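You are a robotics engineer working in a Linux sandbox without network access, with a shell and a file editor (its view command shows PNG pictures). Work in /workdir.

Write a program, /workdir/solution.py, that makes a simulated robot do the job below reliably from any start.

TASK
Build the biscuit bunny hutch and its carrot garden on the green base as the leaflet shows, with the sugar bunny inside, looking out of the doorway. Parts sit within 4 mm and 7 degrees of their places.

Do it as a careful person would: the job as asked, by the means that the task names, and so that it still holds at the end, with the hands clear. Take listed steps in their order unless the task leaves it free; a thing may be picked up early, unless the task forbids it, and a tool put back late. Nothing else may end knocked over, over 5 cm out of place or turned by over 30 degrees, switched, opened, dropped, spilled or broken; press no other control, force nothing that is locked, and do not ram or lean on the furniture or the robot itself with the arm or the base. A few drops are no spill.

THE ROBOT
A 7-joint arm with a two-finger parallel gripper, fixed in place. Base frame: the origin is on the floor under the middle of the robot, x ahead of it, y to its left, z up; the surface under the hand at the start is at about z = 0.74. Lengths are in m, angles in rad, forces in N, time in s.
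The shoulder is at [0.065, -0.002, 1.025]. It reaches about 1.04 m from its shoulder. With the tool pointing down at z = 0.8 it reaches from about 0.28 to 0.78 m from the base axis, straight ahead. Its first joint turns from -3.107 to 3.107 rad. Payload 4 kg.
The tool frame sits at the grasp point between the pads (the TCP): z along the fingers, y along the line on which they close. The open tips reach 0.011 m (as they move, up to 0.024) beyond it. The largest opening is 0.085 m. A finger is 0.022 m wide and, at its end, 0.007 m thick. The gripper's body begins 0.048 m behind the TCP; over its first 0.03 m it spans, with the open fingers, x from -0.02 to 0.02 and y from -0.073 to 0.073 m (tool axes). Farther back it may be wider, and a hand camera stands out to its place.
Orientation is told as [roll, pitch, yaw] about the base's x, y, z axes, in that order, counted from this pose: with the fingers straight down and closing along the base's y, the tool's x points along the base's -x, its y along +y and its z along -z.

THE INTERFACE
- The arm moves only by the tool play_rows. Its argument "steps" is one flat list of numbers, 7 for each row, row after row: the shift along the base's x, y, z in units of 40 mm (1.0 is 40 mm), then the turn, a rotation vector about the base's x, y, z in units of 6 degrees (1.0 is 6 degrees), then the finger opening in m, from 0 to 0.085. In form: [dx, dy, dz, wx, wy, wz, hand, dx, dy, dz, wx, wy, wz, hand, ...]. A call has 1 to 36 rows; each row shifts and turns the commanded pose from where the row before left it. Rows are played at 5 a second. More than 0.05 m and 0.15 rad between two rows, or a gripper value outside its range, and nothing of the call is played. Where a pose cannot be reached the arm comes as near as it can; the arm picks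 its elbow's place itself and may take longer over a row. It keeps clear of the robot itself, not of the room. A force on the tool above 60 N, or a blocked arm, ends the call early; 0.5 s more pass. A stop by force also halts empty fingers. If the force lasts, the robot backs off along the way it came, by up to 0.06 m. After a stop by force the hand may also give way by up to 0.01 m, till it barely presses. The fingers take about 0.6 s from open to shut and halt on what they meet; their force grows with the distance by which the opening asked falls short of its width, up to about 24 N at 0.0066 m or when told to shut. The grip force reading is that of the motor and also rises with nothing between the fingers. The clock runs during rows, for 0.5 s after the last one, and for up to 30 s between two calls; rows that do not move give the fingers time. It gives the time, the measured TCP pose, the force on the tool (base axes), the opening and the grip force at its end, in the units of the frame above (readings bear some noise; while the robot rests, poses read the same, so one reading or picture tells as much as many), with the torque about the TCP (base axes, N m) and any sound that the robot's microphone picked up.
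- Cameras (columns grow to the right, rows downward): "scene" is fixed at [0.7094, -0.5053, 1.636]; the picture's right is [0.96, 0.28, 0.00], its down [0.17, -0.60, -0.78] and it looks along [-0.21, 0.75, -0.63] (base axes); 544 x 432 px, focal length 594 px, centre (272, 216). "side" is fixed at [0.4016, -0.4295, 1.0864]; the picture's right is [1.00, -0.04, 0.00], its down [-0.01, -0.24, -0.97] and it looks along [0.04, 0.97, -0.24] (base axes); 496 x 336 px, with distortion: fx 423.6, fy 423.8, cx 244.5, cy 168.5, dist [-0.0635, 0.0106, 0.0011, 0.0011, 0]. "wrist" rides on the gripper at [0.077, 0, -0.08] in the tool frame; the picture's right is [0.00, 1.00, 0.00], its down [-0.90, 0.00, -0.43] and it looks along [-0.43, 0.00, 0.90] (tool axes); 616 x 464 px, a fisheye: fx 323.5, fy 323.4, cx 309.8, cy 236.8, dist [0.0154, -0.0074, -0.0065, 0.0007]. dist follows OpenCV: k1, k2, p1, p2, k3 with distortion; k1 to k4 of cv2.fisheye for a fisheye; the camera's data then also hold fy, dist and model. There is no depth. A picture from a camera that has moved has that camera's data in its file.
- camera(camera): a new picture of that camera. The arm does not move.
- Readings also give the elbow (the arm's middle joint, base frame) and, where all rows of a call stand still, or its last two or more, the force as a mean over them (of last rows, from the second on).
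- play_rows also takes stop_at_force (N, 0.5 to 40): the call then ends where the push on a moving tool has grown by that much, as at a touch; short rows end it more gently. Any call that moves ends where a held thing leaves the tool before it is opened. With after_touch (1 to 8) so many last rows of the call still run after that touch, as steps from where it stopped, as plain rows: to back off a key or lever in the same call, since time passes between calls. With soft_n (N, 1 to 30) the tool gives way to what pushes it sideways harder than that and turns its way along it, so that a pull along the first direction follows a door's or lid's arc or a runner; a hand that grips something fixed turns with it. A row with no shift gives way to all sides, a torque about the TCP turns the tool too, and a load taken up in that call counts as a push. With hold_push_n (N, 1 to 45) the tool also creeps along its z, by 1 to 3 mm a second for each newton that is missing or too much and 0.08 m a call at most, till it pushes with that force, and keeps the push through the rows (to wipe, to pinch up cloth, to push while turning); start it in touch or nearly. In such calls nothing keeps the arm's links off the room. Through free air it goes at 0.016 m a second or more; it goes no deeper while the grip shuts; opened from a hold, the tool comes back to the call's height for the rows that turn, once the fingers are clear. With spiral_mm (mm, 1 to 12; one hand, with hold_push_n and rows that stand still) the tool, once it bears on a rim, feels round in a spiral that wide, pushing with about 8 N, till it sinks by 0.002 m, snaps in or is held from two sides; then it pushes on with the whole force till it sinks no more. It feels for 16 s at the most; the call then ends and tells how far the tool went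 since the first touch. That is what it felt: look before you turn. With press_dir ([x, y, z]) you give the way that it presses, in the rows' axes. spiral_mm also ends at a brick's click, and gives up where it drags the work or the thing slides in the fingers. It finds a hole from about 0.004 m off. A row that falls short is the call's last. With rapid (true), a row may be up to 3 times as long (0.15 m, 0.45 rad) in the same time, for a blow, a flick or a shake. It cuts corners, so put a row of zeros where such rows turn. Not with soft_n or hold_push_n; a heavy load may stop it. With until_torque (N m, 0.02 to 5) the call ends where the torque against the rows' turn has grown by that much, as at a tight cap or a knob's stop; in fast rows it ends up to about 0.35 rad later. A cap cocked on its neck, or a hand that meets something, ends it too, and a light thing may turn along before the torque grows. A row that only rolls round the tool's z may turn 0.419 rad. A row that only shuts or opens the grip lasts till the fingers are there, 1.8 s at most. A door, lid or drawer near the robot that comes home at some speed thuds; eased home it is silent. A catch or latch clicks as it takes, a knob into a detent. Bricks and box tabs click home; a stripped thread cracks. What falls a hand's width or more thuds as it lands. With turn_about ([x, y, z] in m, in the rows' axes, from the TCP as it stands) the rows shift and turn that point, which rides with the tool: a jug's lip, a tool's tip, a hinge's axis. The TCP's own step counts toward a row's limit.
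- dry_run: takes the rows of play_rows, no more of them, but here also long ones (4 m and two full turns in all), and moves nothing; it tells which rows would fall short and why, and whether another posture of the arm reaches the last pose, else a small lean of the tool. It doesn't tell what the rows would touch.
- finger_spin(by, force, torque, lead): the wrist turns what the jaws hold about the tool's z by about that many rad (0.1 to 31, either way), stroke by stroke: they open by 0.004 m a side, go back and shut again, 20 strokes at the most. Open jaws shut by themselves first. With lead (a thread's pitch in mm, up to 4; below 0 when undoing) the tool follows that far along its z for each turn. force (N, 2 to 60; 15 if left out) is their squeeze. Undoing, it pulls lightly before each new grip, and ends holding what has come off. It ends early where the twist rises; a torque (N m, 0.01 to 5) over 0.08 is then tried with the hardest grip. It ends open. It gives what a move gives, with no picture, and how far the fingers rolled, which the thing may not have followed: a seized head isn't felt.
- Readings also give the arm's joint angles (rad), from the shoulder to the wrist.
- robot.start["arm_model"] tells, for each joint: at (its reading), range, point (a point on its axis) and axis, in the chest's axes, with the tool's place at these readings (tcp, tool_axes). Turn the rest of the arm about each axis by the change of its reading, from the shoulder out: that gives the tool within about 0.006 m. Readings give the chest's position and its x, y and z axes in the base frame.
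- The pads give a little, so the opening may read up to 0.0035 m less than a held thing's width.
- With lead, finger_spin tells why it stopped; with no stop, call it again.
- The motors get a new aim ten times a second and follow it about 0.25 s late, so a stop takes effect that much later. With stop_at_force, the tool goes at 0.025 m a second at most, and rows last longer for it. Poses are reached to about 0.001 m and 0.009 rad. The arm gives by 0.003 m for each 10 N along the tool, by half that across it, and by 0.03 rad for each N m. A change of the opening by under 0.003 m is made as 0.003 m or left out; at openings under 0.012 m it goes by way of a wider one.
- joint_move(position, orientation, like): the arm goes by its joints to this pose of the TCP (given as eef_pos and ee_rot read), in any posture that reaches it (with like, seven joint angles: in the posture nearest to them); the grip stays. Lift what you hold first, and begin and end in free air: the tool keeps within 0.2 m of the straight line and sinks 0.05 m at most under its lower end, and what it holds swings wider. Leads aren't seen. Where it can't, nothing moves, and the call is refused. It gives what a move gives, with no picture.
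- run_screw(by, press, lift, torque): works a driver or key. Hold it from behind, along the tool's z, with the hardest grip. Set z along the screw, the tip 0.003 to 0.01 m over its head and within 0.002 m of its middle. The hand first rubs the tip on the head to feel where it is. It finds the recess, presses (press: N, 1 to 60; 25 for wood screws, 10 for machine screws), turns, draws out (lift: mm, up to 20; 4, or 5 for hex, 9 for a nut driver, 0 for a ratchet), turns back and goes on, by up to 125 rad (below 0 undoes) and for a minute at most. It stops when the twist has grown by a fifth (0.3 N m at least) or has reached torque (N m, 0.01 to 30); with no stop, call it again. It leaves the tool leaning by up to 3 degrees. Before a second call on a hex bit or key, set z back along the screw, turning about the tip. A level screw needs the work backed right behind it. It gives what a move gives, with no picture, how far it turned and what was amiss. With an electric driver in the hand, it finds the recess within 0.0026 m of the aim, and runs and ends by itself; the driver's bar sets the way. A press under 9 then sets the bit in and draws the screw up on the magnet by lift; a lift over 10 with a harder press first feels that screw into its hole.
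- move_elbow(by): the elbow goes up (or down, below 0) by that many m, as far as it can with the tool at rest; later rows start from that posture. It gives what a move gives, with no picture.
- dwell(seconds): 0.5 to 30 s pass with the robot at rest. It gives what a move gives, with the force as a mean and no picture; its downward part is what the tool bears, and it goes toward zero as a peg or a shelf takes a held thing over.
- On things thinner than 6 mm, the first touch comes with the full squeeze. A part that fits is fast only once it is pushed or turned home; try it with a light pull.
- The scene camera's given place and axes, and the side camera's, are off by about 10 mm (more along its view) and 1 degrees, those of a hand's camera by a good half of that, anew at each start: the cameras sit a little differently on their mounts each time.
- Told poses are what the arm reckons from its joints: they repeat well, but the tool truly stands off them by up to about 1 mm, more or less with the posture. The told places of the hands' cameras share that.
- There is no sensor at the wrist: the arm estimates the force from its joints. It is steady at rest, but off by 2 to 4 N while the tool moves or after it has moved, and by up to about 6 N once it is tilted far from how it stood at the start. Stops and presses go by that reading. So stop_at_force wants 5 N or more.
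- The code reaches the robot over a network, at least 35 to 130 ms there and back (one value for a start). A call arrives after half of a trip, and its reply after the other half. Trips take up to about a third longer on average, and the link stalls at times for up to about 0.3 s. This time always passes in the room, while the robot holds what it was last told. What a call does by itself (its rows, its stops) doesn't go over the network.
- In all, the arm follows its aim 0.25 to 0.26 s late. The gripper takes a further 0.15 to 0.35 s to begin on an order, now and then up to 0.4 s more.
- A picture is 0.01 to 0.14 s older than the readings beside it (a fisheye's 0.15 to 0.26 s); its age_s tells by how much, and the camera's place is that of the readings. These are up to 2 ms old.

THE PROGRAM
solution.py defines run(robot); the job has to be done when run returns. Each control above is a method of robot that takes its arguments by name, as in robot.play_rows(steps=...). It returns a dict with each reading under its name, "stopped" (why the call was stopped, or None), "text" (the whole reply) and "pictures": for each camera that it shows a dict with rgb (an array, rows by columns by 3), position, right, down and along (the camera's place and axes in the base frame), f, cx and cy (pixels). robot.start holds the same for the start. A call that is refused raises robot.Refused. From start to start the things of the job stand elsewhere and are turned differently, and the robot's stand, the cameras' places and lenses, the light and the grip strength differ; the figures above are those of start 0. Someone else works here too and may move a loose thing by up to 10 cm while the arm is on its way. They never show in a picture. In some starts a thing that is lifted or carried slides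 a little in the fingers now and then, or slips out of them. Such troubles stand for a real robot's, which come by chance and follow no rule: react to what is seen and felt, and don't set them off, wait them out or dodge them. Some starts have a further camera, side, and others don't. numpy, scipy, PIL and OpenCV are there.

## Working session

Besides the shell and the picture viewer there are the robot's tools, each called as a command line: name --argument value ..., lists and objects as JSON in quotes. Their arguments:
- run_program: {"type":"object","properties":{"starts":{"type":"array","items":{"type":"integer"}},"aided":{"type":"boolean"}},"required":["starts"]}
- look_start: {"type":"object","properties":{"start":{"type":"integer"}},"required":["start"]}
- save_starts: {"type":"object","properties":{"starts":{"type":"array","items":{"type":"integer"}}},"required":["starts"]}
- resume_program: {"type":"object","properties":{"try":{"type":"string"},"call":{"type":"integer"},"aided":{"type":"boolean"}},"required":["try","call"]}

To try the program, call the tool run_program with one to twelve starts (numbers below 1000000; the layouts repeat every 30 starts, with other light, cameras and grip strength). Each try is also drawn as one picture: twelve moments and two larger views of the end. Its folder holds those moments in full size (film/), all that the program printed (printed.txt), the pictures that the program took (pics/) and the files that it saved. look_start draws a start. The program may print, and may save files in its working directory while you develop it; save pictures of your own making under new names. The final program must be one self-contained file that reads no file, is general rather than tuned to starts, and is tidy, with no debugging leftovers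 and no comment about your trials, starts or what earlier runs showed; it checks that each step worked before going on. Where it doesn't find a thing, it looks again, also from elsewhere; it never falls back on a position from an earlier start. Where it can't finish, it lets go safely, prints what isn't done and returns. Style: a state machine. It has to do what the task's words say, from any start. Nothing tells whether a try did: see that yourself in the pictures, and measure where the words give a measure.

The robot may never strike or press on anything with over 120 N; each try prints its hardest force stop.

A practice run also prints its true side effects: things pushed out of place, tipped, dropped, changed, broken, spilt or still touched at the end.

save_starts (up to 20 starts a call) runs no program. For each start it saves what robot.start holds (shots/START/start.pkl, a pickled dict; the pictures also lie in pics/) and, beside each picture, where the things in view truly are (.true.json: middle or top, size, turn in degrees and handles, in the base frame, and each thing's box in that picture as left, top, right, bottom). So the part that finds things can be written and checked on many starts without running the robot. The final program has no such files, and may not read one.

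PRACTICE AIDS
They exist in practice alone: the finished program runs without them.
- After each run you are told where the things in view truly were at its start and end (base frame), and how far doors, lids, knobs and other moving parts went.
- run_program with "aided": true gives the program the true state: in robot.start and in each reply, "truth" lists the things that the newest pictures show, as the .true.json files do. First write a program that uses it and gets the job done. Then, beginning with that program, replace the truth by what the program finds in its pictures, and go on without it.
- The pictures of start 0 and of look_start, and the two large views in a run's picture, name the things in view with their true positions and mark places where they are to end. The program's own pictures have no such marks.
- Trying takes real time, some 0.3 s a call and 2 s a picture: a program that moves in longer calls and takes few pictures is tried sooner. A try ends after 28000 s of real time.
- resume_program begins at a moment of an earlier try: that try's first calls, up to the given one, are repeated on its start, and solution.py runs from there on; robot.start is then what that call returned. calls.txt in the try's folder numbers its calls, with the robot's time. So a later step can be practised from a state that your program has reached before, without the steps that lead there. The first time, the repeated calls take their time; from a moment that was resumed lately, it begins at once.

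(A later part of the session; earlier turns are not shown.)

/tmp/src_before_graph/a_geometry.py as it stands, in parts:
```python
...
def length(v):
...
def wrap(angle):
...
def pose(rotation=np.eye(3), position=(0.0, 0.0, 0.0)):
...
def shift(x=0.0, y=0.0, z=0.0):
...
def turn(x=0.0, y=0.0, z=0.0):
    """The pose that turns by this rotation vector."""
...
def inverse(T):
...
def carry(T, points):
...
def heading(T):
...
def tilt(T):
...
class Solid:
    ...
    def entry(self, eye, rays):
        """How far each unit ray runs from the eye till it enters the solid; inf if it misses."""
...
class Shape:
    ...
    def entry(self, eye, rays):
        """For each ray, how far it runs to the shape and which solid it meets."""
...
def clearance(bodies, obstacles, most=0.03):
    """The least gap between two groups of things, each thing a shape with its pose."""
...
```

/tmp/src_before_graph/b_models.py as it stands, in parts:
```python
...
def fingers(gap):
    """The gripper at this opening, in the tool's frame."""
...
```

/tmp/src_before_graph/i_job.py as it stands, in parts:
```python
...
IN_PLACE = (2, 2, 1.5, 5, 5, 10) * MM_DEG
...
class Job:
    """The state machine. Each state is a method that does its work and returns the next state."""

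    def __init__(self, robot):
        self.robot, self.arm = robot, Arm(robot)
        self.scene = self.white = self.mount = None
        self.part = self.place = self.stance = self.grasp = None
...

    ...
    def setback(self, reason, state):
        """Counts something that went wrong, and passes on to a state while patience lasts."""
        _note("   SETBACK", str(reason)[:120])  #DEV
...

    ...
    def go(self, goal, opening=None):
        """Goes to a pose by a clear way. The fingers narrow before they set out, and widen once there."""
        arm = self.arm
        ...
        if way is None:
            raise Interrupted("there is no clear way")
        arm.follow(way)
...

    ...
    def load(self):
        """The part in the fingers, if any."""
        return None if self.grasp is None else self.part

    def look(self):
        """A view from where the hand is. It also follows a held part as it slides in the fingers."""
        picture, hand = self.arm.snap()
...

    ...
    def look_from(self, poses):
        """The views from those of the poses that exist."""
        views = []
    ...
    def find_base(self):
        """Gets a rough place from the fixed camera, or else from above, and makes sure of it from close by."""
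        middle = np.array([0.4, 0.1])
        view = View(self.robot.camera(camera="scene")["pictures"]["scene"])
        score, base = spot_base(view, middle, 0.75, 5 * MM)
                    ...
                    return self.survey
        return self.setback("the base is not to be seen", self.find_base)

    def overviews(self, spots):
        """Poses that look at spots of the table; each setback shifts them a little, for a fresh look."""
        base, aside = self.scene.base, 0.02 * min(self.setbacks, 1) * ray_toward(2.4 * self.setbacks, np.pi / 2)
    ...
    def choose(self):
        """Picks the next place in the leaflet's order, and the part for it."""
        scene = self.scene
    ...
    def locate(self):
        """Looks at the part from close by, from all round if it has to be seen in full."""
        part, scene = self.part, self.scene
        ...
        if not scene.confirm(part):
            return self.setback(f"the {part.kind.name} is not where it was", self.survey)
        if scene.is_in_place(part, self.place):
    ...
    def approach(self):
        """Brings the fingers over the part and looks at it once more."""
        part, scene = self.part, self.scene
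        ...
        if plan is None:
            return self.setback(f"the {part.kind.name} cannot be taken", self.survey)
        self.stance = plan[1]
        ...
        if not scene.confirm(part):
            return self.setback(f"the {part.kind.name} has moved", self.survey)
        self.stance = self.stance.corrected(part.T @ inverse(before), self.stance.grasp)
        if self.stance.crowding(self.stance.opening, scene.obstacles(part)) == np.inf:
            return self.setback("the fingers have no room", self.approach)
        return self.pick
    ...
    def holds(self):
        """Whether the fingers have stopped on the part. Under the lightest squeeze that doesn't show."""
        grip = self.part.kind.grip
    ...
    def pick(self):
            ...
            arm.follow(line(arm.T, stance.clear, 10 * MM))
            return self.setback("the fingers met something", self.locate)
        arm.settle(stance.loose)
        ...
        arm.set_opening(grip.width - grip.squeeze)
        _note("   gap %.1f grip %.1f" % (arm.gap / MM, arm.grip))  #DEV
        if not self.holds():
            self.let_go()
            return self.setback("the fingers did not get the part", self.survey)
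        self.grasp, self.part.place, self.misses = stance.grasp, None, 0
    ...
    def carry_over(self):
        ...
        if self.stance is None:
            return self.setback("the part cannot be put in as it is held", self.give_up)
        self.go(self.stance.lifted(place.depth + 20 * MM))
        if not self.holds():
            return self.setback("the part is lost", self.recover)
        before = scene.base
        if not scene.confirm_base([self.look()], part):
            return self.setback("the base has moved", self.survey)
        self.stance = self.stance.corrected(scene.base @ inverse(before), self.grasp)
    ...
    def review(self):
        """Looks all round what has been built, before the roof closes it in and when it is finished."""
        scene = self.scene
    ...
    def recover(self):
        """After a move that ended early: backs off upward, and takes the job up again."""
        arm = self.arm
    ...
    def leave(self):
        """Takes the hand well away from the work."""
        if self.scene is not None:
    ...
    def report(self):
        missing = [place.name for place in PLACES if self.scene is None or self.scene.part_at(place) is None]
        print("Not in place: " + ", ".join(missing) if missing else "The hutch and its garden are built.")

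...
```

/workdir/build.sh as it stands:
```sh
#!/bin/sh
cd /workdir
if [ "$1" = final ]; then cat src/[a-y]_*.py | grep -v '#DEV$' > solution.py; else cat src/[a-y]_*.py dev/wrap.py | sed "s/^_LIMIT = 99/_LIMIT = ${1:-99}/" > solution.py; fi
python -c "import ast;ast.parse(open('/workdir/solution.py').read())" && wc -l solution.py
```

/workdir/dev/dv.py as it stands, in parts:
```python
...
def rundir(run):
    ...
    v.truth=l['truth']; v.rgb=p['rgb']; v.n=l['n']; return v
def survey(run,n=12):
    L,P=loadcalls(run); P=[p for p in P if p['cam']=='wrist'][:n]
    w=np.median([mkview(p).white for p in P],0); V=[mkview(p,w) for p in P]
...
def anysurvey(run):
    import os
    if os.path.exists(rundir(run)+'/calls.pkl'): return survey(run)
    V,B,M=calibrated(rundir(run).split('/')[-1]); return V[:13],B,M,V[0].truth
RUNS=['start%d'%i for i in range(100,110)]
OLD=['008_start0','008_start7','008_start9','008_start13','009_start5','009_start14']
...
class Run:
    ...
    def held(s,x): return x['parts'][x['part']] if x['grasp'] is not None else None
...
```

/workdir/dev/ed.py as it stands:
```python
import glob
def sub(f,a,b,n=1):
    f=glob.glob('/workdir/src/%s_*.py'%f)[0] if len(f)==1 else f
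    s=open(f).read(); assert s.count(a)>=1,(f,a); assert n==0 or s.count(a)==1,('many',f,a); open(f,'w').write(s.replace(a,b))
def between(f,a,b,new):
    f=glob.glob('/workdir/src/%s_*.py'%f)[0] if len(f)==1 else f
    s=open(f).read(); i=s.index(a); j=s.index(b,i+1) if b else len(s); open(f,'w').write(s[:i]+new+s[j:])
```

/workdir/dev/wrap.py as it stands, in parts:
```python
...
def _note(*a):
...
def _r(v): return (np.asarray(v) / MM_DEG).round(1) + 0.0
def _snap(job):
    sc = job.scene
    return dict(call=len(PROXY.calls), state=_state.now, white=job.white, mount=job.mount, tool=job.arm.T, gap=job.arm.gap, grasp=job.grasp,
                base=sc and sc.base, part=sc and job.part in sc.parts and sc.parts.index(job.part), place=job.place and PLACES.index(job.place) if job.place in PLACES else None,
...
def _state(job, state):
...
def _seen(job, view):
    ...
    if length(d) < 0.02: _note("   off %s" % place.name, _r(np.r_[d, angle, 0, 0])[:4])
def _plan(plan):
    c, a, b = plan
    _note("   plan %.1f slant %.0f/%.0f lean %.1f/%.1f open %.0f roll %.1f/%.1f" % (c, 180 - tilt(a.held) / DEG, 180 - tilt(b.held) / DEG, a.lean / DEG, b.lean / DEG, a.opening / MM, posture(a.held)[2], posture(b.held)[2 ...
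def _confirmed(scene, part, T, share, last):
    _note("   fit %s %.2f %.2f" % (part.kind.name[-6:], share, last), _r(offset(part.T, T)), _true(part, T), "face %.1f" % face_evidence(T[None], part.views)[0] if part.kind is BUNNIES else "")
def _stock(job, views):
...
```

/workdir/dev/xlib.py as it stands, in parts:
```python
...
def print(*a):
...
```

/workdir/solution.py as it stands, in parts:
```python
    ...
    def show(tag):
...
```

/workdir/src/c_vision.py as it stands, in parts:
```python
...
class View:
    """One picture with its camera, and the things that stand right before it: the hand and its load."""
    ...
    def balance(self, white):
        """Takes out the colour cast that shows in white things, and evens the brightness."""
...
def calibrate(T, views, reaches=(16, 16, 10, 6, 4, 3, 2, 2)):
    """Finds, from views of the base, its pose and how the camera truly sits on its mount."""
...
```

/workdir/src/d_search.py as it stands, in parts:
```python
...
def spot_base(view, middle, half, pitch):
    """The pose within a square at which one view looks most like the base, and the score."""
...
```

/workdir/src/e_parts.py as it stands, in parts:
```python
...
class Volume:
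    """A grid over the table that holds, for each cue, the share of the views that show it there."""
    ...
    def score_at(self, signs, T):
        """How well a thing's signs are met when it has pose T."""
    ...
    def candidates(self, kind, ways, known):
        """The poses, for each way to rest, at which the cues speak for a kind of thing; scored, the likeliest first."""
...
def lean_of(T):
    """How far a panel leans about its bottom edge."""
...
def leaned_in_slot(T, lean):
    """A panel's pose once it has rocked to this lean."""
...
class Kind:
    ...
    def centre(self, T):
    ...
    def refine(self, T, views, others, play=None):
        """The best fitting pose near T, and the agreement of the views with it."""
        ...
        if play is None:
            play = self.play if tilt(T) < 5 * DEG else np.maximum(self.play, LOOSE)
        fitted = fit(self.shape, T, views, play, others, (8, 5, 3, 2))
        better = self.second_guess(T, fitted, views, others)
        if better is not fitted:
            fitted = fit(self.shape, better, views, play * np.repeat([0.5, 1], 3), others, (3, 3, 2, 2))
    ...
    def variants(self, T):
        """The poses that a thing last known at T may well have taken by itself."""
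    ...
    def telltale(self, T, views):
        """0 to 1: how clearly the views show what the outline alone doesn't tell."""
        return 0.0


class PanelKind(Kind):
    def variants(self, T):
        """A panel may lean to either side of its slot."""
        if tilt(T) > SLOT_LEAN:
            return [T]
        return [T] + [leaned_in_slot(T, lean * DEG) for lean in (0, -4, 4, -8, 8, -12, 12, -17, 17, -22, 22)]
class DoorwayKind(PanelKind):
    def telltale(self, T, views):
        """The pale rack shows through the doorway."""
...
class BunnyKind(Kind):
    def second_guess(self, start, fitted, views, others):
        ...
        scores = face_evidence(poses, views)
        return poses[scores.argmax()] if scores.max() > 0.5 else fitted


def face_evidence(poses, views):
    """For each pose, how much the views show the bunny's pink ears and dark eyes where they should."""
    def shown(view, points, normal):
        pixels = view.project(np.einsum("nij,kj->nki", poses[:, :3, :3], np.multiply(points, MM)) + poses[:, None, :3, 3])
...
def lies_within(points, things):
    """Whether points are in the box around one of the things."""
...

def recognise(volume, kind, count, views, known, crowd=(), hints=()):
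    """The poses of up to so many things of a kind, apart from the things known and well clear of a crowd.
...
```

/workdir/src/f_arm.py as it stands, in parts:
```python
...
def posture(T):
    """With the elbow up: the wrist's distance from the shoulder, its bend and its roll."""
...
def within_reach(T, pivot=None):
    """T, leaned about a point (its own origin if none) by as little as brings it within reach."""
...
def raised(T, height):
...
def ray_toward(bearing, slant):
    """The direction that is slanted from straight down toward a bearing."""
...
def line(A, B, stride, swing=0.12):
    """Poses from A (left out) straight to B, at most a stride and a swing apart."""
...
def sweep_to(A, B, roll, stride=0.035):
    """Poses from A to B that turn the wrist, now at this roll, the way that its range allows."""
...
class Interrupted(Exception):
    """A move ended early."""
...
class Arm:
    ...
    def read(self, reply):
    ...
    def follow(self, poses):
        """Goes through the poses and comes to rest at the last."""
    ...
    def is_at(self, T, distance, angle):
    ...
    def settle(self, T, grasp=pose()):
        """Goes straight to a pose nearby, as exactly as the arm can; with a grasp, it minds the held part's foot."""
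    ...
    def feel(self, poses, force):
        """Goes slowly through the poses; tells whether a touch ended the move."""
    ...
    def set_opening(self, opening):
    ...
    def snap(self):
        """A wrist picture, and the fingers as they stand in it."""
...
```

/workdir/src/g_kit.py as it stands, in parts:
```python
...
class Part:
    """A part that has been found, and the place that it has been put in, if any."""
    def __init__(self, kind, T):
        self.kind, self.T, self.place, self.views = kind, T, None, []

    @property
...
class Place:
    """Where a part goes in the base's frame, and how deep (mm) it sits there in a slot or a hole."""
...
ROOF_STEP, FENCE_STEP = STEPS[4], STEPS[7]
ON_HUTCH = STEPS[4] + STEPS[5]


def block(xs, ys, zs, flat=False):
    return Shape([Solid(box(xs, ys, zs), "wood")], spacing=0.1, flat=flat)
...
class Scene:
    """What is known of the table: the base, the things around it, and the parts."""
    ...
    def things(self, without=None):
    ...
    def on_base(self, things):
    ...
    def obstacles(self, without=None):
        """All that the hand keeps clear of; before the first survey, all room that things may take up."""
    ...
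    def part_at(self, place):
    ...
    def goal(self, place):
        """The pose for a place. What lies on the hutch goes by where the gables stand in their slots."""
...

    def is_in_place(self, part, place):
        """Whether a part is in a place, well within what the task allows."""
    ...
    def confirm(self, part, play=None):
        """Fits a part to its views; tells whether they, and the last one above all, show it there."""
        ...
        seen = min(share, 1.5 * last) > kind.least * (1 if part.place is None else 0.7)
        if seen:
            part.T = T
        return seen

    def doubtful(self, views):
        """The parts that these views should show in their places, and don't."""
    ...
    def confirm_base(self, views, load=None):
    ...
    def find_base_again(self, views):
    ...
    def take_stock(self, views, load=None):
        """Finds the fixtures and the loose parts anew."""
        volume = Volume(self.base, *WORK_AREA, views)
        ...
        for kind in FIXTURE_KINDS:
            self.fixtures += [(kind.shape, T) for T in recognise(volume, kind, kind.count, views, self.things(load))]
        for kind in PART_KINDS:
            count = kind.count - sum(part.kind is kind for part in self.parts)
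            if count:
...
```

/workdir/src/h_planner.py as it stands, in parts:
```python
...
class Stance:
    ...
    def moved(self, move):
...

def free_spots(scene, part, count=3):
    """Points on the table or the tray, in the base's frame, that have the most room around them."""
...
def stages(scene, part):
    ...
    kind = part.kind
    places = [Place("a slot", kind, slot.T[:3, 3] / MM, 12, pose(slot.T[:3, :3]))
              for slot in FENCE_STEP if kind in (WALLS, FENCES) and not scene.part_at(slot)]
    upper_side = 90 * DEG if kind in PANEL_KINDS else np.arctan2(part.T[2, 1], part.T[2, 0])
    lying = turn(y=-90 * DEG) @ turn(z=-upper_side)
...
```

```bash
cd /workdir && cat > /tmp/new_i.py <<'EOF'


# ---------------------------------------------------------------------------------------------
# The job
# ---------------------------------------------------------------------------------------------

# The points of the table (mm from the base) that a survey looks at, with the camera's bearing, slant and distance
OVERVIEWS = [(40, -60, 0, 25, 330), (-160, -70, 0, 25, 330), (-20, 0, 0, 10, 200), (300, -70, 0, 25, 330),
             (320, -40, -90, 15, 330), (120, -150, -90, 20, 330), (30, 0, -90, 0, 220), (-200, -120, -90, 15, 330),
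             (-230, -70, 180, 25, 330), (0, 0, 180, 35, 220), (0, -100, 180, 25, 330), (270, -70, 180, 25, 330)]
WALL_RACK_SPOT = (-0.235, -0.03, 0.04)
# Where a part is tried in turn, in mm along and across its slot; one try is well aside, to feel the rim's height
PROBES = [(0, 0), (1.4, 0), (-1.4, 0), (0, 1.2), (0, -1.2), (0, 4), (0, 0), (2.8, 0), (-2.8, 0), (1.2, 1.2),
          (-1.2, -1.2), (4.3, 0), (-4.3, 0), (0, 2.4), (0, -2.4), (6, 0), (-6, 0), (1.2, -1.2), (-1.2, 1.2), (0, 0)]
# How far (mm) the foot of a panel that tips is set over, from one try to the next
NUDGES = (1, -2, 1.5, -1)
SAG = 8.5 * MM
TOUCH = 7
PATIENCE = 8


class Job:
    """The state machine. Each state is a method that does its work and returns the next state.

    part: the part in work; place: where it belongs; target: where it goes next; origin: where it came from
    stance: how the hand stands at it; grasp: how it is held, while it is
    """

    def __init__(self, robot):
        self.robot, self.arm = robot, Arm(robot)
        self.scene = self.white = self.mount = self.lost_at = None
        self.part = self.place = self.target = self.origin = self.stance = self.grasp = None
        self.doubts, self.shorts, self.leans = [], [], []
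        self.setbacks, self.reviewed = 0, False

    def run(self):
        state = self.find_base
        while state is not None:
            _state(self, state)  #DEV
            try:
                state = state()
            except (Interrupted, self.robot.Refused) as trouble:
                if isinstance(trouble, Dropped):
                    self.lose()
                state = self.setback(trouble, self.recover)

    def setback(self, reason, state):
        """Counts something that went wrong, and passes on to a state while patience lasts."""
        _note("   SETBACK", str(reason)[:120])  #DEV
        self.setbacks += 1
        if self.setbacks <= PATIENCE:
            return state
        if self.setbacks == PATIENCE + 1:
            print(f"Giving up: {reason}.")
        return self.give_up if self.setbacks <= PATIENCE + 5 else self.report

    # ---- Moving and looking

    @property
    def load(self):
        """The part in the fingers, if any."""
        return None if self.grasp is None else self.part

    def go(self, goal, opening=None):
        """Goes to a pose by a clear way. The fingers narrow before they set out, and widen once there."""
        arm = self.arm
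        if opening is not None and opening < arm.opening:
            arm.set_opening(opening)
        shapes = [(fingers(max(arm.opening, arm.gap)), pose()), (WRIST, pose())]
        if self.load:
            shapes.append((self.part.kind.shape, inverse(self.grasp.T)))
        way = plan_way(arm.T, arm.roll, goal, shapes, self.scene.obstacles(self.load))
        if way is None:
            raise Interrupted("there is no clear way")
        arm.follow(way)
        if opening is not None and opening > arm.opening:
            arm.set_opening(opening)

    def look(self):
        """A view from where the hand is."""
        picture, hand = self.arm.snap()
        if self.load:
            self.part.T = self.arm.T @ inverse(self.grasp.T)
            hand.append(self.part.thing)
        view = View(picture, self.white, hand)
        if self.mount is not None:
            view.T = view.told @ self.mount
        _seen(self, view)  #DEV
        return view

    def look_from(self, poses):
        """The views from those of the poses that exist."""
        views = []
        for T in poses:
            if T is not None:
                self.go(T, None if self.load else WIDE_OPEN)
                views.append(self.look())
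        return views

    def look_closely(self, point, angles=(90, -30, 210), nearest=0.17):
        """Views of a point, looking toward these angles from the base's x; from all round if none are given."""
        bearings = [heading(self.scene.base) + angle * DEG for angle in angles]
        return self.look_from(plan_view(self.scene, point, [bearing], self.arm.roll, nearest) for bearing in bearings)

    def look_across(self):
        """A view of the part from the side, across the way that the camera sees it from the stance."""
        across = np.arctan2(*self.stance.held[1::-1, 1])
        return self.look_from([plan_view(self.scene, self.part.centre, (across, across + np.pi), self.arm.roll)])

    def overviews(self, spots):
        """Poses that look at spots of the table; each setback shifts them a little, for a fresh look."""
        base, aside = self.scene.base, 0.02 * min(self.setbacks, 1) * ray_toward(2.4 * self.setbacks, np.pi / 2)
        return [plan_overview(self.scene, carry(base, (u * MM, v * MM, 16 * MM)) + aside, heading(base) + bearing * DEG,
                              slant * DEG, distance * MM) for u, v, bearing, slant, distance in spots]

    # ---- Finding things

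    def find_base(self):
        """Gets a rough place from the fixed camera, or else from above, and makes sure of it from close by."""
        middle = np.array([0.4, 0.1])
        view = View(self.robot.camera(camera="scene")["pictures"]["scene"])
        score, base = spot_base(view, middle, 0.75, 5 * MM)
        if score < 0.2 or self.setbacks % 2:
            bearing = (0.8, 0.1, 1.4, -0.6)[self.setbacks // 2 % 4]
            high = turn(z=bearing) @ shift(0.42, 0, TABLE + 0.42) @ DOWN
            self.arm.follow([within_reach(T) for T in sweep_to(self.arm.T, high, self.arm.roll)])
            score, base = spot_base(self.look(), middle, 0.75, 5 * MM)
        if score > 0.2:
            self.scene = Scene(base)
            for view in self.look_from(self.overviews(OVERVIEWS[:1])):
                score, base = spot_base(view, base[:3, 3], 0.25, 3 * MM)
                if score > 0.3:
                    self.scene = Scene(base)
                    return self.survey
        return self.setback("the base is not to be seen", self.find_base)

    def survey(self):
        """Looks over the whole table, and closely where a part was lost, and finds all that is on it."""
        scene = self.scene
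        views = self.look_from(self.overviews(OVERVIEWS))
        views += self.look_closely(carry(scene.base, WALL_RACK_SPOT), [90], 0.26)
        if self.lost_at is not None:
            views += self.look_closely(self.lost_at, nearest=0.24)
        if self.mount is None:
            self.white = np.median([view.white for view in views], 0)
            for view in views:
                view.balance(self.white)
            scene.base, self.mount = calibrate(scene.base, views)
        else:
            scene.find_base_again(views)
        scene.take_stock(views, self.load)
        _stock(self, views)  #DEV
        if self.load:
            return self.carry_over
        self.doubts = scene.doubtful(views)
        return self.choose

    def choose(self):
        """Picks the next place in the leaflet's order, and the part for it."""
        scene = self.scene
        if self.doubts:
            self.part = self.doubts.pop()
            return self.inspect
        step = next((step for step in STEPS if not all(map(scene.part_at, step))), None)
        if not self.reviewed and (step is None or (step is ROOF_STEP and not any(map(scene.part_at, step)))):
            return self.review
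        if step is None:
            return self.leave
        parts = [part for part in scene.parts if part.kind is step[0].kind and part.place is None and not part.is_stuck]
        if not parts:
            return self.setback(f"there is no {step[0].kind.name} to be had", self.survey)
        self.part, self.place, self.stance = best_pair(scene, parts, [place for place in step if not scene.part_at(place)])
        return self.locate

    def locate(self):
        """Looks at the part from close by, from all round if it has to be seen in full."""
        part, scene = self.part, self.scene
        in_full = part.kind is BUNNIES or part.is_askew or self.stance is None
        part.views = self.look_closely(part.centre) if in_full else self.look_across()
        if not scene.confirm(part):
            return self.setback(f"the {part.kind.name} is not where it was", self.survey)
        if self.place is None:
            return self.approach
        if scene.is_in_place(part, self.place):
            part.place, self.reviewed = self.place, False
            return self.choose
        above = scene.lying_over(self.place)
        if above:
            self.part, self.place, self.stance = above, None, None
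            return self.locate
        return self.approach

    def approach(self):
        """Brings the fingers over the part and looks at it once more."""
        part, scene = self.part, self.scene
        stance, self.target = plan_route(scene, part, self.place)
        if stance is None:
            part.is_stuck = True
            return self.setback(f"the {part.kind.name} cannot be taken", self.choose)
        _plan(self, stance)  #DEV
        self.go(stance.clear, stance.opening)
        part.views.append(self.look())
        before = part.T
        if not scene.confirm(part):
            return self.setback(f"the {part.kind.name} has moved", self.survey)
        self.stance = stance = stance.moved(part.T @ inverse(before))
        if not self.arm.is_at(stance.clear, 15 * MM, 12 * DEG) or stance.crowding(scene.obstacles(part)) == np.inf:
            return self.setback("the fingers have no room", self.approach)
        return self.pick

    # ---- Handling parts

    def holds(self):
        """Whether the fingers have stopped on the part. Under the lightest squeeze that doesn't show."""
        grasp = self.stance.grasp
        return self.arm.opening + min(grasp.squeeze - 1.8 * MM, 0.6 * MM) < self.arm.gap < grasp.width + 3 * MM

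    def lose(self):
        """Forgets the part that was held; it has to be found anew, most likely below the hand."""
        if self.load:
            self.scene.parts.remove(self.part)
            self.lost_at = np.r_[self.arm.T[:2, 3], TABLE + 20 * MM]
        self.grasp = None

    def tighten(self):
        """Shuts the fingers that stand around the part."""
        arm, stance = self.arm, self.stance
        if stance.lean:
            arm.set_opening(stance.grasp.width + SLACK)
            arm.settle(arm.T @ inverse(stance.loose) @ stance.held)
        arm.set_opening(stance.grasp.width - stance.grasp.squeeze)
        _note("   gap %.1f grip %.1f" % (arm.gap / MM, arm.grip))  #DEV

    def loosen(self):
        """Opens the fingers just enough to free the part."""
        arm, stance = self.arm, self.stance
        self.grasp = None
        arm.set_opening(stance.grasp.width + SLACK)
        if stance.lean:
            arm.settle(arm.T @ inverse(stance.held) @ stance.loose)
        arm.set_opening(stance.opening)

    def withdraw(self):
        """Draws the open fingers back, the way that they would come."""
        arm, stance = self.arm, self.stance
        arm.follow(line(arm.T, within_reach(arm.T @ inverse(stance.loose) @ stance.clear), 8 * MM))

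    def pick(self):
        """Takes the part, and lifts it; a panel that leans in a slot is first set upright."""
        arm, stance, part = self.arm, self.stance, self.part
        arm.settle(stance.clear)
        if arm.feel(line(stance.clear, stance.loose, 6 * MM), TOUCH + 1):
            arm.follow(line(arm.T, stance.clear, 10 * MM))
            return self.setback("the fingers met something", self.locate)
        arm.settle(stance.loose)
        self.tighten()
        if not self.holds():
            self.loosen()
            self.withdraw()
            return self.setback("the fingers did not get the part", self.survey)
        self.grasp, part.place, self.lost_at, self.shorts, self.leans = stance.grasp, None, None, [], []
        slotted = part.kind in PANEL_KINDS and tilt(stance.T) < SLOT_LEAN
        T = leaned_in_slot(stance.T, 0) if slotted else stance.T
        self.origin = Place("where it was", part.kind, (0, 0, 0), 10 * slotted, inverse(self.scene.base) @ T)
        if slotted and abs(lean_of(stance.T)) > 2.5 * DEG:
            stance = stance.moved(T @ inverse(stance.T))
            arm.follow(line(arm.T, stance.held, 3 * MM))
        arm.follow(line(arm.T, stance.lifted(30 * MM), 5 * MM))
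        return self.carry_over

    def carry_over(self):
        """Takes the part over its target, and sees whether the base is still where it was."""
        scene, part, target = self.scene, self.part, self.target
        stance = Stop(scene, part, target).stance(self.grasp)[0]
        if stance is None:
            return self.setback("the part cannot be put in as it is held", self.put_back)
        self.go(stance.lifted(target.depth + 16 * MM))
        if not self.holds():
            return self.setback("the part is lost", self.recover)
        before = scene.base
        if target in PLACES + SPARE_SLOTS and not scene.confirm_base([self.look()], part):
            return self.setback("the base has moved", self.survey)
        self.stance = stance.moved(scene.base @ inverse(before))
        return self.put

    def lower(self, entry, bottom):
        """Goes down by feel; tells by how much a touch stopped the part short of its place."""
        arm = self.arm
        arm.settle(entry, self.grasp.T)
        touched = arm.feel(line(entry, raised(bottom, -MM), 3 * MM), TOUCH)
        _note("   put", touched, _r(np.r_[(arm.T[:3, 3] - self.stance.held[:3, 3]) @ self.stance.T[:3, :3], 0, 0, 0])[:3])  #DEV
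        return arm.T[2, 3] - bottom[2, 3] if touched else 0.0

    def put(self):
        """Lowers the part. It may hang low in the fingers; if it stops higher still, it is tried a little aside."""
        arm, stance, target = self.arm, self.stance, self.target
        along_slot, across_slot = np.multiply(PROBES[len(self.shorts)], MM)
        aside = shift(*carry(turn(z=heading(stance.T)), (along_slot, across_slot, 0)))
        short = self.lower(aside @ stance.lifted(arm.T[2, 3] - stance.held[2, 3]), aside @ stance.held)
        self.shorts.append(short)
        if short < max(SAG, max(self.shorts) - 7 * MM) or (target is self.origin and len(self.shorts) > 5):
            return self.release
        arm.follow(line(arm.T, aside @ stance.lifted(short + target.depth + 3 * MM), 6 * MM))
        if len(self.shorts) % 5 or target is self.origin:
            return self.put
        return self.setback("the part does not go in", self.carry_over if len(self.shorts) < len(PROBES) else self.put_back)

    def put_back(self):
        """Takes the part back to where it came from or, if it can't go there, sets it down where it is."""
        arm = self.arm
        if self.target is not self.origin:
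            self.target, self.shorts = self.origin, []
            return self.carry_over
        arm.feel(line(arm.T, raised(arm.T, TABLE - arm.T[2, 3]), 4 * MM), TOUCH)
        self.loosen()
        self.withdraw()
        self.scene.parts.remove(self.part)
        return self.setback("the part had to be set down", self.survey)

    def release(self):
        """Frees the part. The fingers stay around a panel till it is seen to stand by itself."""
        part, scene, target = self.part, self.scene, self.target
        part.T = raised(self.stance.T, scene.goal(target)[2, 3] - self.stance.T[2, 3])
        part.place, self.reviewed = target if target in PLACES else None, False
        self.loosen()
        if part.kind in PANEL_KINDS and target.depth and len(self.leans) < len(NUDGES):
            part.views = [self.look()]
            if scene.confirm(part, IN_PLACE) and abs(lean_of(part.T)) > 2 * DEG:
                self.leans.append(lean_of(part.T))
                return self.reseat
        self.withdraw()
        return self.check if part.place else self.setback(f"the {part.kind.name} is not yet in its place", self.choose)

    def reseat(self):
        """Takes a panel that tips again, and sets its foot over a little within the slot."""
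        arm, stance = self.arm, self.stance
        self.tighten()
        self.grasp, self.part.place = stance.grasp, None
        seated = shift(*stance.T[:3, 1] * np.sign(self.leans[0]) * NUDGES[len(self.leans) - 1] * MM) @ arm.T
        arm.follow([raised(arm.T, 3 * MM)])
        self.lower(raised(seated, 3 * MM), seated)
        return self.release

    # ---- Checking

    def check(self):
        """Makes sure that the part just put stands in its place."""
        part, scene = self.part, self.scene
        part.views = [self.look()]
        if part.kind is BUNNIES:
            part.views += self.look_closely(part.centre, [90])
        elif part.place in ON_HUTCH:
            part.views += self.look_across()
        return self.choose if scene.confirm(part, IN_PLACE) and scene.is_in_place(part, part.place) else self.inspect

    def inspect(self):
        """Looks from all round at a part that seems to be off its place. If it is, it has to be put again."""
        part, scene = self.part, self.scene
        part.views = self.look_closely(part.centre)
        scene.confirm_base(part.views)
        seen = scene.confirm(part)
        if seen and scene.is_in_place(part, part.place):
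            return self.choose
        name, part.place = part.place.name, None
        return self.setback(f"{name} is off its place", self.choose if seen else self.survey)

    def review(self):
        """Looks all round what has been built, before the roof closes it in and when it is finished."""
        scene = self.scene
        views = self.look_closely(carry(scene.base, (0, 0, 0.05)), (90, 10, 170), 0.22)
        if not scene.confirm_base(views):
            return self.setback("the base has moved", self.survey)
        self.doubts, self.reviewed = scene.doubtful(views), True
        return self.choose

    # ---- Endings

    def recover(self):
        """After a move that ended early: backs off upward, and takes the job up again."""
        arm = self.arm
        if self.load and not self.holds():
            self.lose()
        if not self.load and arm.gap > arm.opening + 0.6 * MM:
            arm.set_opening(arm.gap + RELEASE_ROOM)
        arm.feel(line(arm.T, within_reach(raised(arm.T, 0.04)), 5 * MM), 2 * TOUCH)
        if self.mount is None:
            return self.find_base
        return self.carry_over if self.load else self.survey

    def give_up(self):
        return self.put_back if self.load else self.leave

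    def leave(self):
        """Takes the hand well away from the work."""
        if self.scene is not None:
            self.go(within_reach(shift(*carry(self.scene.base, (0, -0.2, 0.26))) @ turn(z=heading(self.arm.T @ DOWN)) @ DOWN))
        return self.report

    def report(self):
        missing = [place.name for place in PLACES if self.scene is None or self.scene.part_at(place) is None]
        print("Not in place: " + ", ".join(missing) if missing else "The hutch and its garden are built.")


def run(robot):
    Job(robot).run()
EOF
cp /tmp/new_i.py src/i_job.py
cat > /tmp/e.py <<'EOF'
exec(open('/workdir/dev/ed.py').read())
sub('g','''        self.kind, self.T, self.place, self.views = kind, T, None, []
''','''        self.kind, self.T, self.place, self.views, self.is_stuck = kind, T, None, [], False
''')
sub('g','''ON_HUTCH = STEPS[4] + STEPS[5]
''','''ON_HUTCH = STEPS[4] + STEPS[5]
# The slots in which a wall or a fence may stand for a while, to be taken up with another grasp
SPARE_SLOTS = [Place("a spare slot", kind, (0, 0, 0), 12, slot.T) for kind in (WALLS, FENCES) for slot in FENCE_STEP]
''')
sub('h','''    places = [Place("a slot", kind, slot.T[:3, 3] / MM, 12, pose(slot.T[:3, :3]))
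              for slot in FENCE_STEP if kind in (WALLS, FENCES) and not scene.part_at(slot)]
''','''    places = [slot for slot in SPARE_SLOTS if slot.kind is kind
              and not lies_within(carry(scene.goal(slot), (0, 0, 20 * MM)), scene.things(part))]
''')
sub('h','''def free_spots(''','''def best_pair(scene, parts, places):
    """The part and the place to go on with, and a stance for taking it there directly if there is one.

    A part that is in a place already comes first. Of those that lie askew, small ones go early, while there is
    room to bring them in aslant, and panels go last.
    """
    best, limit = None, np.inf
    for (rank, place), part in itertools.product(enumerate(places), parts):
        there = length(part.centre - part.kind.centre(scene.goal(place))) < 12 * MM
        bias = rank / 2 - 40 * there + part.is_askew * (12 if part.kind in PANEL_KINDS else -12)
        stance, cost = link(Stop(scene, part), Stop(scene, part, place), min(10, limit - bias))
        if bias + cost < limit - 1e-9:
            best, limit = (part, place, stance), bias + cost
    return best


def free_spots(''')
sub('g','''    def is_in_place(''','''    def lying_over(self, place):
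        """The topmost of the parts that lie on the hutch and have to come off before a place can be worked at."""
        later = {other.kind for other in PLACES[PLACES.index(place):]} - {place.kind}
        over = [part for part in self.parts if part.kind in later and part.centre[2] > TABLE + 75 * MM]
        return max(over, key=lambda part: part.centre[2], default=None)

    def is_in_place(''')
sub('g','''        if seen:
            part.T = T
''','''        seen = seen and (part.place is not None or kind.is_evident(T, part.views))
        if seen:
            part.T = T
''')
between('g','''        for kind in PART_KINDS:
            count = kind.count''',None,'''        for fallen in (False, True):
            wanted = [(kind, kind.count - sum(part.kind is kind for part in self.parts)) for kind in PART_KINDS]
            if fallen and any(count for _, count in wanted):
                volume = Volume(self.base, *WORK_AREA, views, [part.thing for part in self.parts if part is not load])
            for kind, count in wanted:
                if count:
                    crowd = self.on_base(OUT_OF_BOUNDS)
                    if kind is BUNNIES:
                        crowd += [part.thing for part in self.parts if part.kind in PANEL_KINDS and part.place is None]
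                    hints = [self.goal(place) for place in PLACES if place.kind is kind and not self.part_at(place)]
                    hints += [part.T for part in loose if part.kind is kind]
                    found = recognise(volume, kind, count, views, self.things(load), crowd, hints, fallen)
                    self.parts += [Part(kind, T) for T, share in found if fallen or share > CLEARLY * kind.least]
''')
sub('g','''        """Finds the fixtures and the loose parts anew."""''','''        """Finds the fixtures and the loose parts anew: first those that clearly rest as usual, then the others."""''')
sub('g','''for T in recognise(volume, kind, kind.count''','''for T, _ in recognise(volume, kind, kind.count''')
between('e','def recognise(',None,'''def recognise(volume, kind, count, views, known, crowd=(), hints=(), fallen=False):
    """Up to so many things of a kind, apart from the things known and well clear of a crowd: poses and agreements.

    Hints are poses that are worth a try wherever the cues speak for them.
    """
    ways, spots = kind.rests + kind.falls * fallen, []
    if fallen:
        hints = [T for hint in hints for T in kind.variants(hint)]
    scores = [volume.score_at(kind.signs, T) for T in hints]
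    fits = [(score, *kind.refine(T, views, known)) for score, T in zip(scores, hints) if score > kind.faintest]
    for score, T in volume.candidates(kind, ways, known):
        tried = sum(length(kind.centre(T) - spot) < 30 * MM for spot in spots)
        if tried < len(ways) + 1 and len(spots) < (count + 2) * (len(ways) + 1):
            if clearance([(kind.shape, T)], crowd, 6 * MM) >= 6 * MM:
                spots.append(kind.centre(T))
                fits.append((score, *kind.refine(T, views, known)))
    fits.sort(key=lambda entry: -entry[0] / 2 - entry[2] - kind.telltale(entry[1], views))
    recognise.log = [(round(a, 2), T, round(s, 2)) for s, T, a in fits]  #DEV
    found = []
    for _, T, share in fits:
        if share > kind.least and not lies_within(kind.centre(T), known + [(kind.shape, other) for other, _ in found]):
            found.append((T, share))
    return found[:count]
''')
sub('e','''            play = self.play if tilt(T) < 5 * DEG else np.maximum(self.play, LOOSE)
''','''            play = self.play if tilt(T) < 5 * DEG else np.maximum(self.play, LOOSE)
        if self.is_round:
            play = np.r_[play[:5], 0.1 * DEG]
''')
sub('e','''        return 0.0


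class PanelKind''','''        return 0.0

    def is_evident(self, T, views):
        """Whether views from all round show enough besides the outline to go by."""
        return True


class PanelKind''')
sub('e','''        return poses[scores.argmax()] if scores.max() > 0.5 else fitted
''','''        return poses[scores.argmax()] if scores.max() > 0.5 else fitted

    def is_evident(self, T, views):
        """Much else is white, so the face has to show unless the bunny lies on it."""
        return T[2, 1] > 0.5 or face_evidence(T[None], views)[0] > 0.5
''')
W='/workdir/dev/wrap.py'
sub(W,"grasp=job.grasp,","grasp=job.grasp and job.grasp.T,")
between(W,'def _plan(','def _confirmed','''def _plan(job, a):
    b, c = Stop(job.scene, job.part, job.target).stance(a.grasp)
    _note("   plan %.1f+%.1f to %s slant %.0f/%.0f lean %.1f/%.1f open %.0f roll %.1f/%.1f" % (a.cost, c, job.target.name, 180 - tilt(a.held) / DEG, 180 - tilt(b.held) / DEG, a.lean / DEG, b.lean / DEG, a.opening / MM, posture(a.held)[2], posture(b.held)[2]))
''')
EOF
python /tmp/e.py && ./build.sh && cat > dev/t24.py <<'EOF'
exec(open('/workdir/dev/dv.py').read())
import builtins; _note=lambda *a:None; _r=lambda v:v
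for run in (sys.argv[1:] or RUNS+OLD):
    V,B,M,truth=anysurvey(run); V=[v for v in V if v.tool is not None]
    t0=time.time(); sc=Scene(B); logs={}; _rec=recognise; second=[]
    def recognise(vol,k,*a):
        F=_rec(vol,k,*a); logs[k]=logs.get(k,[])+recognise.log
        if a[-1] is True: second.append(k.name[-4:])
        return F
    sc.take_stock(V); recognise=_rec
    s=run[-8:]+' '+''.join(str(sum(sh is k.shape for sh,_ in sc.fixtures)) for k in FIXTURE_KINDS)
    for k in PART_KINDS:
        F=[p.T for p in sc.parts if p.kind is k]; ts=[t for t in truth if t['name']==k.name]; q=''; bad=k is BUNNIES or k.name[-4:] in second
        for t in ts:
            d=[length(k.centre(T)-t['centre']) for T in F]
            if not d or min(d)>.006: q+=' MISS'; bad=True; continue
            T=F[np.argmin(d)]; a=[a for a,P,_ in logs[k] if P is T][0]; q+=' %d:%.0f'%(a*100,min(d)/MM)+('t%d/%d'%(tilt(T)/DEG,t['tilt']) if abs(tilt(T)/DEG-t['tilt'])>5 and k is not ROLLS else '')
        f=[a for a,T,_ in logs[k] if min(length(k.centre(T)-t['centre']) for t in ts)>.025]
        if f: q+=' f%d'%(max(f)*100)
        if bad: s+=' '+k.name[:3]+k.name[-4:]+q
    print(s,second,'%.0fs'%(time.time()-t0),flush=True)
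EOF
(python dev/t24.py start100 start101 start102 start103 start104 start105 start106 start107 > /tmp/a.txt 2>&1 &  python dev/t24.py start108 start109 008_start0 008_start7 008_start9 008_start13 009_start5 009_start14 > /tmp/b.txt 2>&1; wait); cat /tmp/a.txt /tmp/b.txt
```

```text
2169 solution.py
start100 11113 marrrot 35:2 47:1 52:3 44:3 sugunny 34:2 f7 ['rrot'] 13s
start101 11112 sugunny 44:2 f8 [] 9s
start102 11112 dooable MISS f48 winable MISS f53 sugunny 38:1 f21 [] 10s
start103 11112 marrrot 31:1 46:1 43:1 44:1 f7 sugunny 41:2 f9 ['rrot'] 13s
start104 11113 dooable MISS f47 winable MISS f53 sugunny 48:2 f25 [] 10s
start105 11112 sugunny 41:2 f11 [] 9s
start106 11112 sugunny 46:2 f25 [] 9s
start107 11112 sugunny 55:3 f15 [] 9s
start108 11112 sugunny 46:2 f7 [] 10s
start109 11112 dooable MISS f45 winable MISS f51 sugunny 26:2 f9 [] 10s
8_start0 11113 sugunny 46:3 f19 [] 11s
8_start7 11112 sugunny 47:5t93/73 f22 [] 11s
8_start9 11112 dooable MISS f49 winable MISS f53 sugunny 28:1 f18 [] 11s
_start13 11112 sugunny 45:2 f8 [] 10s
9_start5 11112 dooable MISS f44 winable MISS f51 sugunny 42:2 f20 [] 10s
_start14 11112 dooable MISS f54 winable MISS f52 sugunny 48:2 f8 [] 9s
```

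```bash
cd /workdir && cat > /tmp/t.py <<'EOF'
exec(open('/workdir/dev/dv.py').read())
_note=lambda *a:None; _r=lambda v:v
V,B,M,truth=anysurvey('start102'); V=[v for v in V if v.tool is not None]
sc=Scene(B); _rec=recognise
def recognise(vol,k,*a):
    F=_rec(vol,k,*a)
    if k in PANEL_KINDS[:2]:
        for sh,T,s in recognise.log: print(k.name,sh,s,round(DOORWAY_GABLES.telltale(T,V),2),[round(length(k.centre(T)-t['centre'])/MM) for t in truth if 'gable' in t['name']])
    return F
sc.take_stock(V); print([t['name'] for t in truth if 'gable' in t['name']],len(V))
EOF
python /tmp/t.py; diff /tmp/src_before_graph/e_parts.py src/e_parts.py | grep -A12 -i "doorway" | head -40
```

```text
doorway gable 0.48 0.69 0.83 [2, 50]
doorway gable 0.13 0.41 0.75 [62, 80]
doorway gable 0.49 0.71 0.17 [51, 1]
doorway gable 0.07 0.35 0.75 [31, 38]
doorway gable 0.19 0.36 0.0 [100, 50]
doorway gable 0.18 0.36 0.0 [100, 51]
window gable 0.53 0.67 0.17 [50, 1]
window gable 0.22 0.41 0.04 [102, 53]
window gable 0.12 0.36 0.0 [153, 103]
['window gable', 'doorway gable'] 12
```

```bash
cd /workdir && python - <<'EOF'
exec(open('/workdir/dev/ed.py').read())
sub('/workdir/dev/dv.py',"def survey(run,n=12):","def survey(run,n=12,skip=0):")
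sub('/workdir/dev/dv.py',"if p['cam']=='wrist'][:n]","if p['cam']=='wrist'][skip:skip+n]")
sub('/workdir/dev/dv.py',"    if os.path.exists(rundir(run)+'/calls.pkl'): return survey(run)","    if run[:3] in('013','015'): return survey(run,13,1)\n    if os.path.exists(rundir(run)+'/calls.pkl'): return survey(run)")
EOF
(python dev/t24.py 015_start121 015_start123 015_start126 015_start128 015_start135 015_start136 > /tmp/a.txt 2>&1 &  python dev/t24.py 015_start137 015_start138 015_start139 015_start142 015_start144 015_start146 > /tmp/b.txt 2>&1; wait); cat /tmp/a.txt /tmp/b.txt
```

```text
start121 11112 sugunny 48:2 f8 [] 10s
start123 11112 sugunny 44:1 f24 [] 10s
start126 11113 sugunny 59:2 f22 [] 11s
start128 11112 sugunny 52:1 f6 [] 10s
start135 11112 sugunny MISS f11 [] 10s
start136 11113 sugunny 48:1 f24 [] 11s
start137 11112 sugunny 60:2 f20 [] 11s
start138 11112 sugunny 49:1 f8 [] 11s
start139 11112 sugunny 30:2 f7 [] 10s
start142 11113 sugunny 40:3 f24 [] 11s
start144 11112 sugunny 59:2 f21 [] 10s
start146 11114 sugunny 39:1 f19 [] 10s
```

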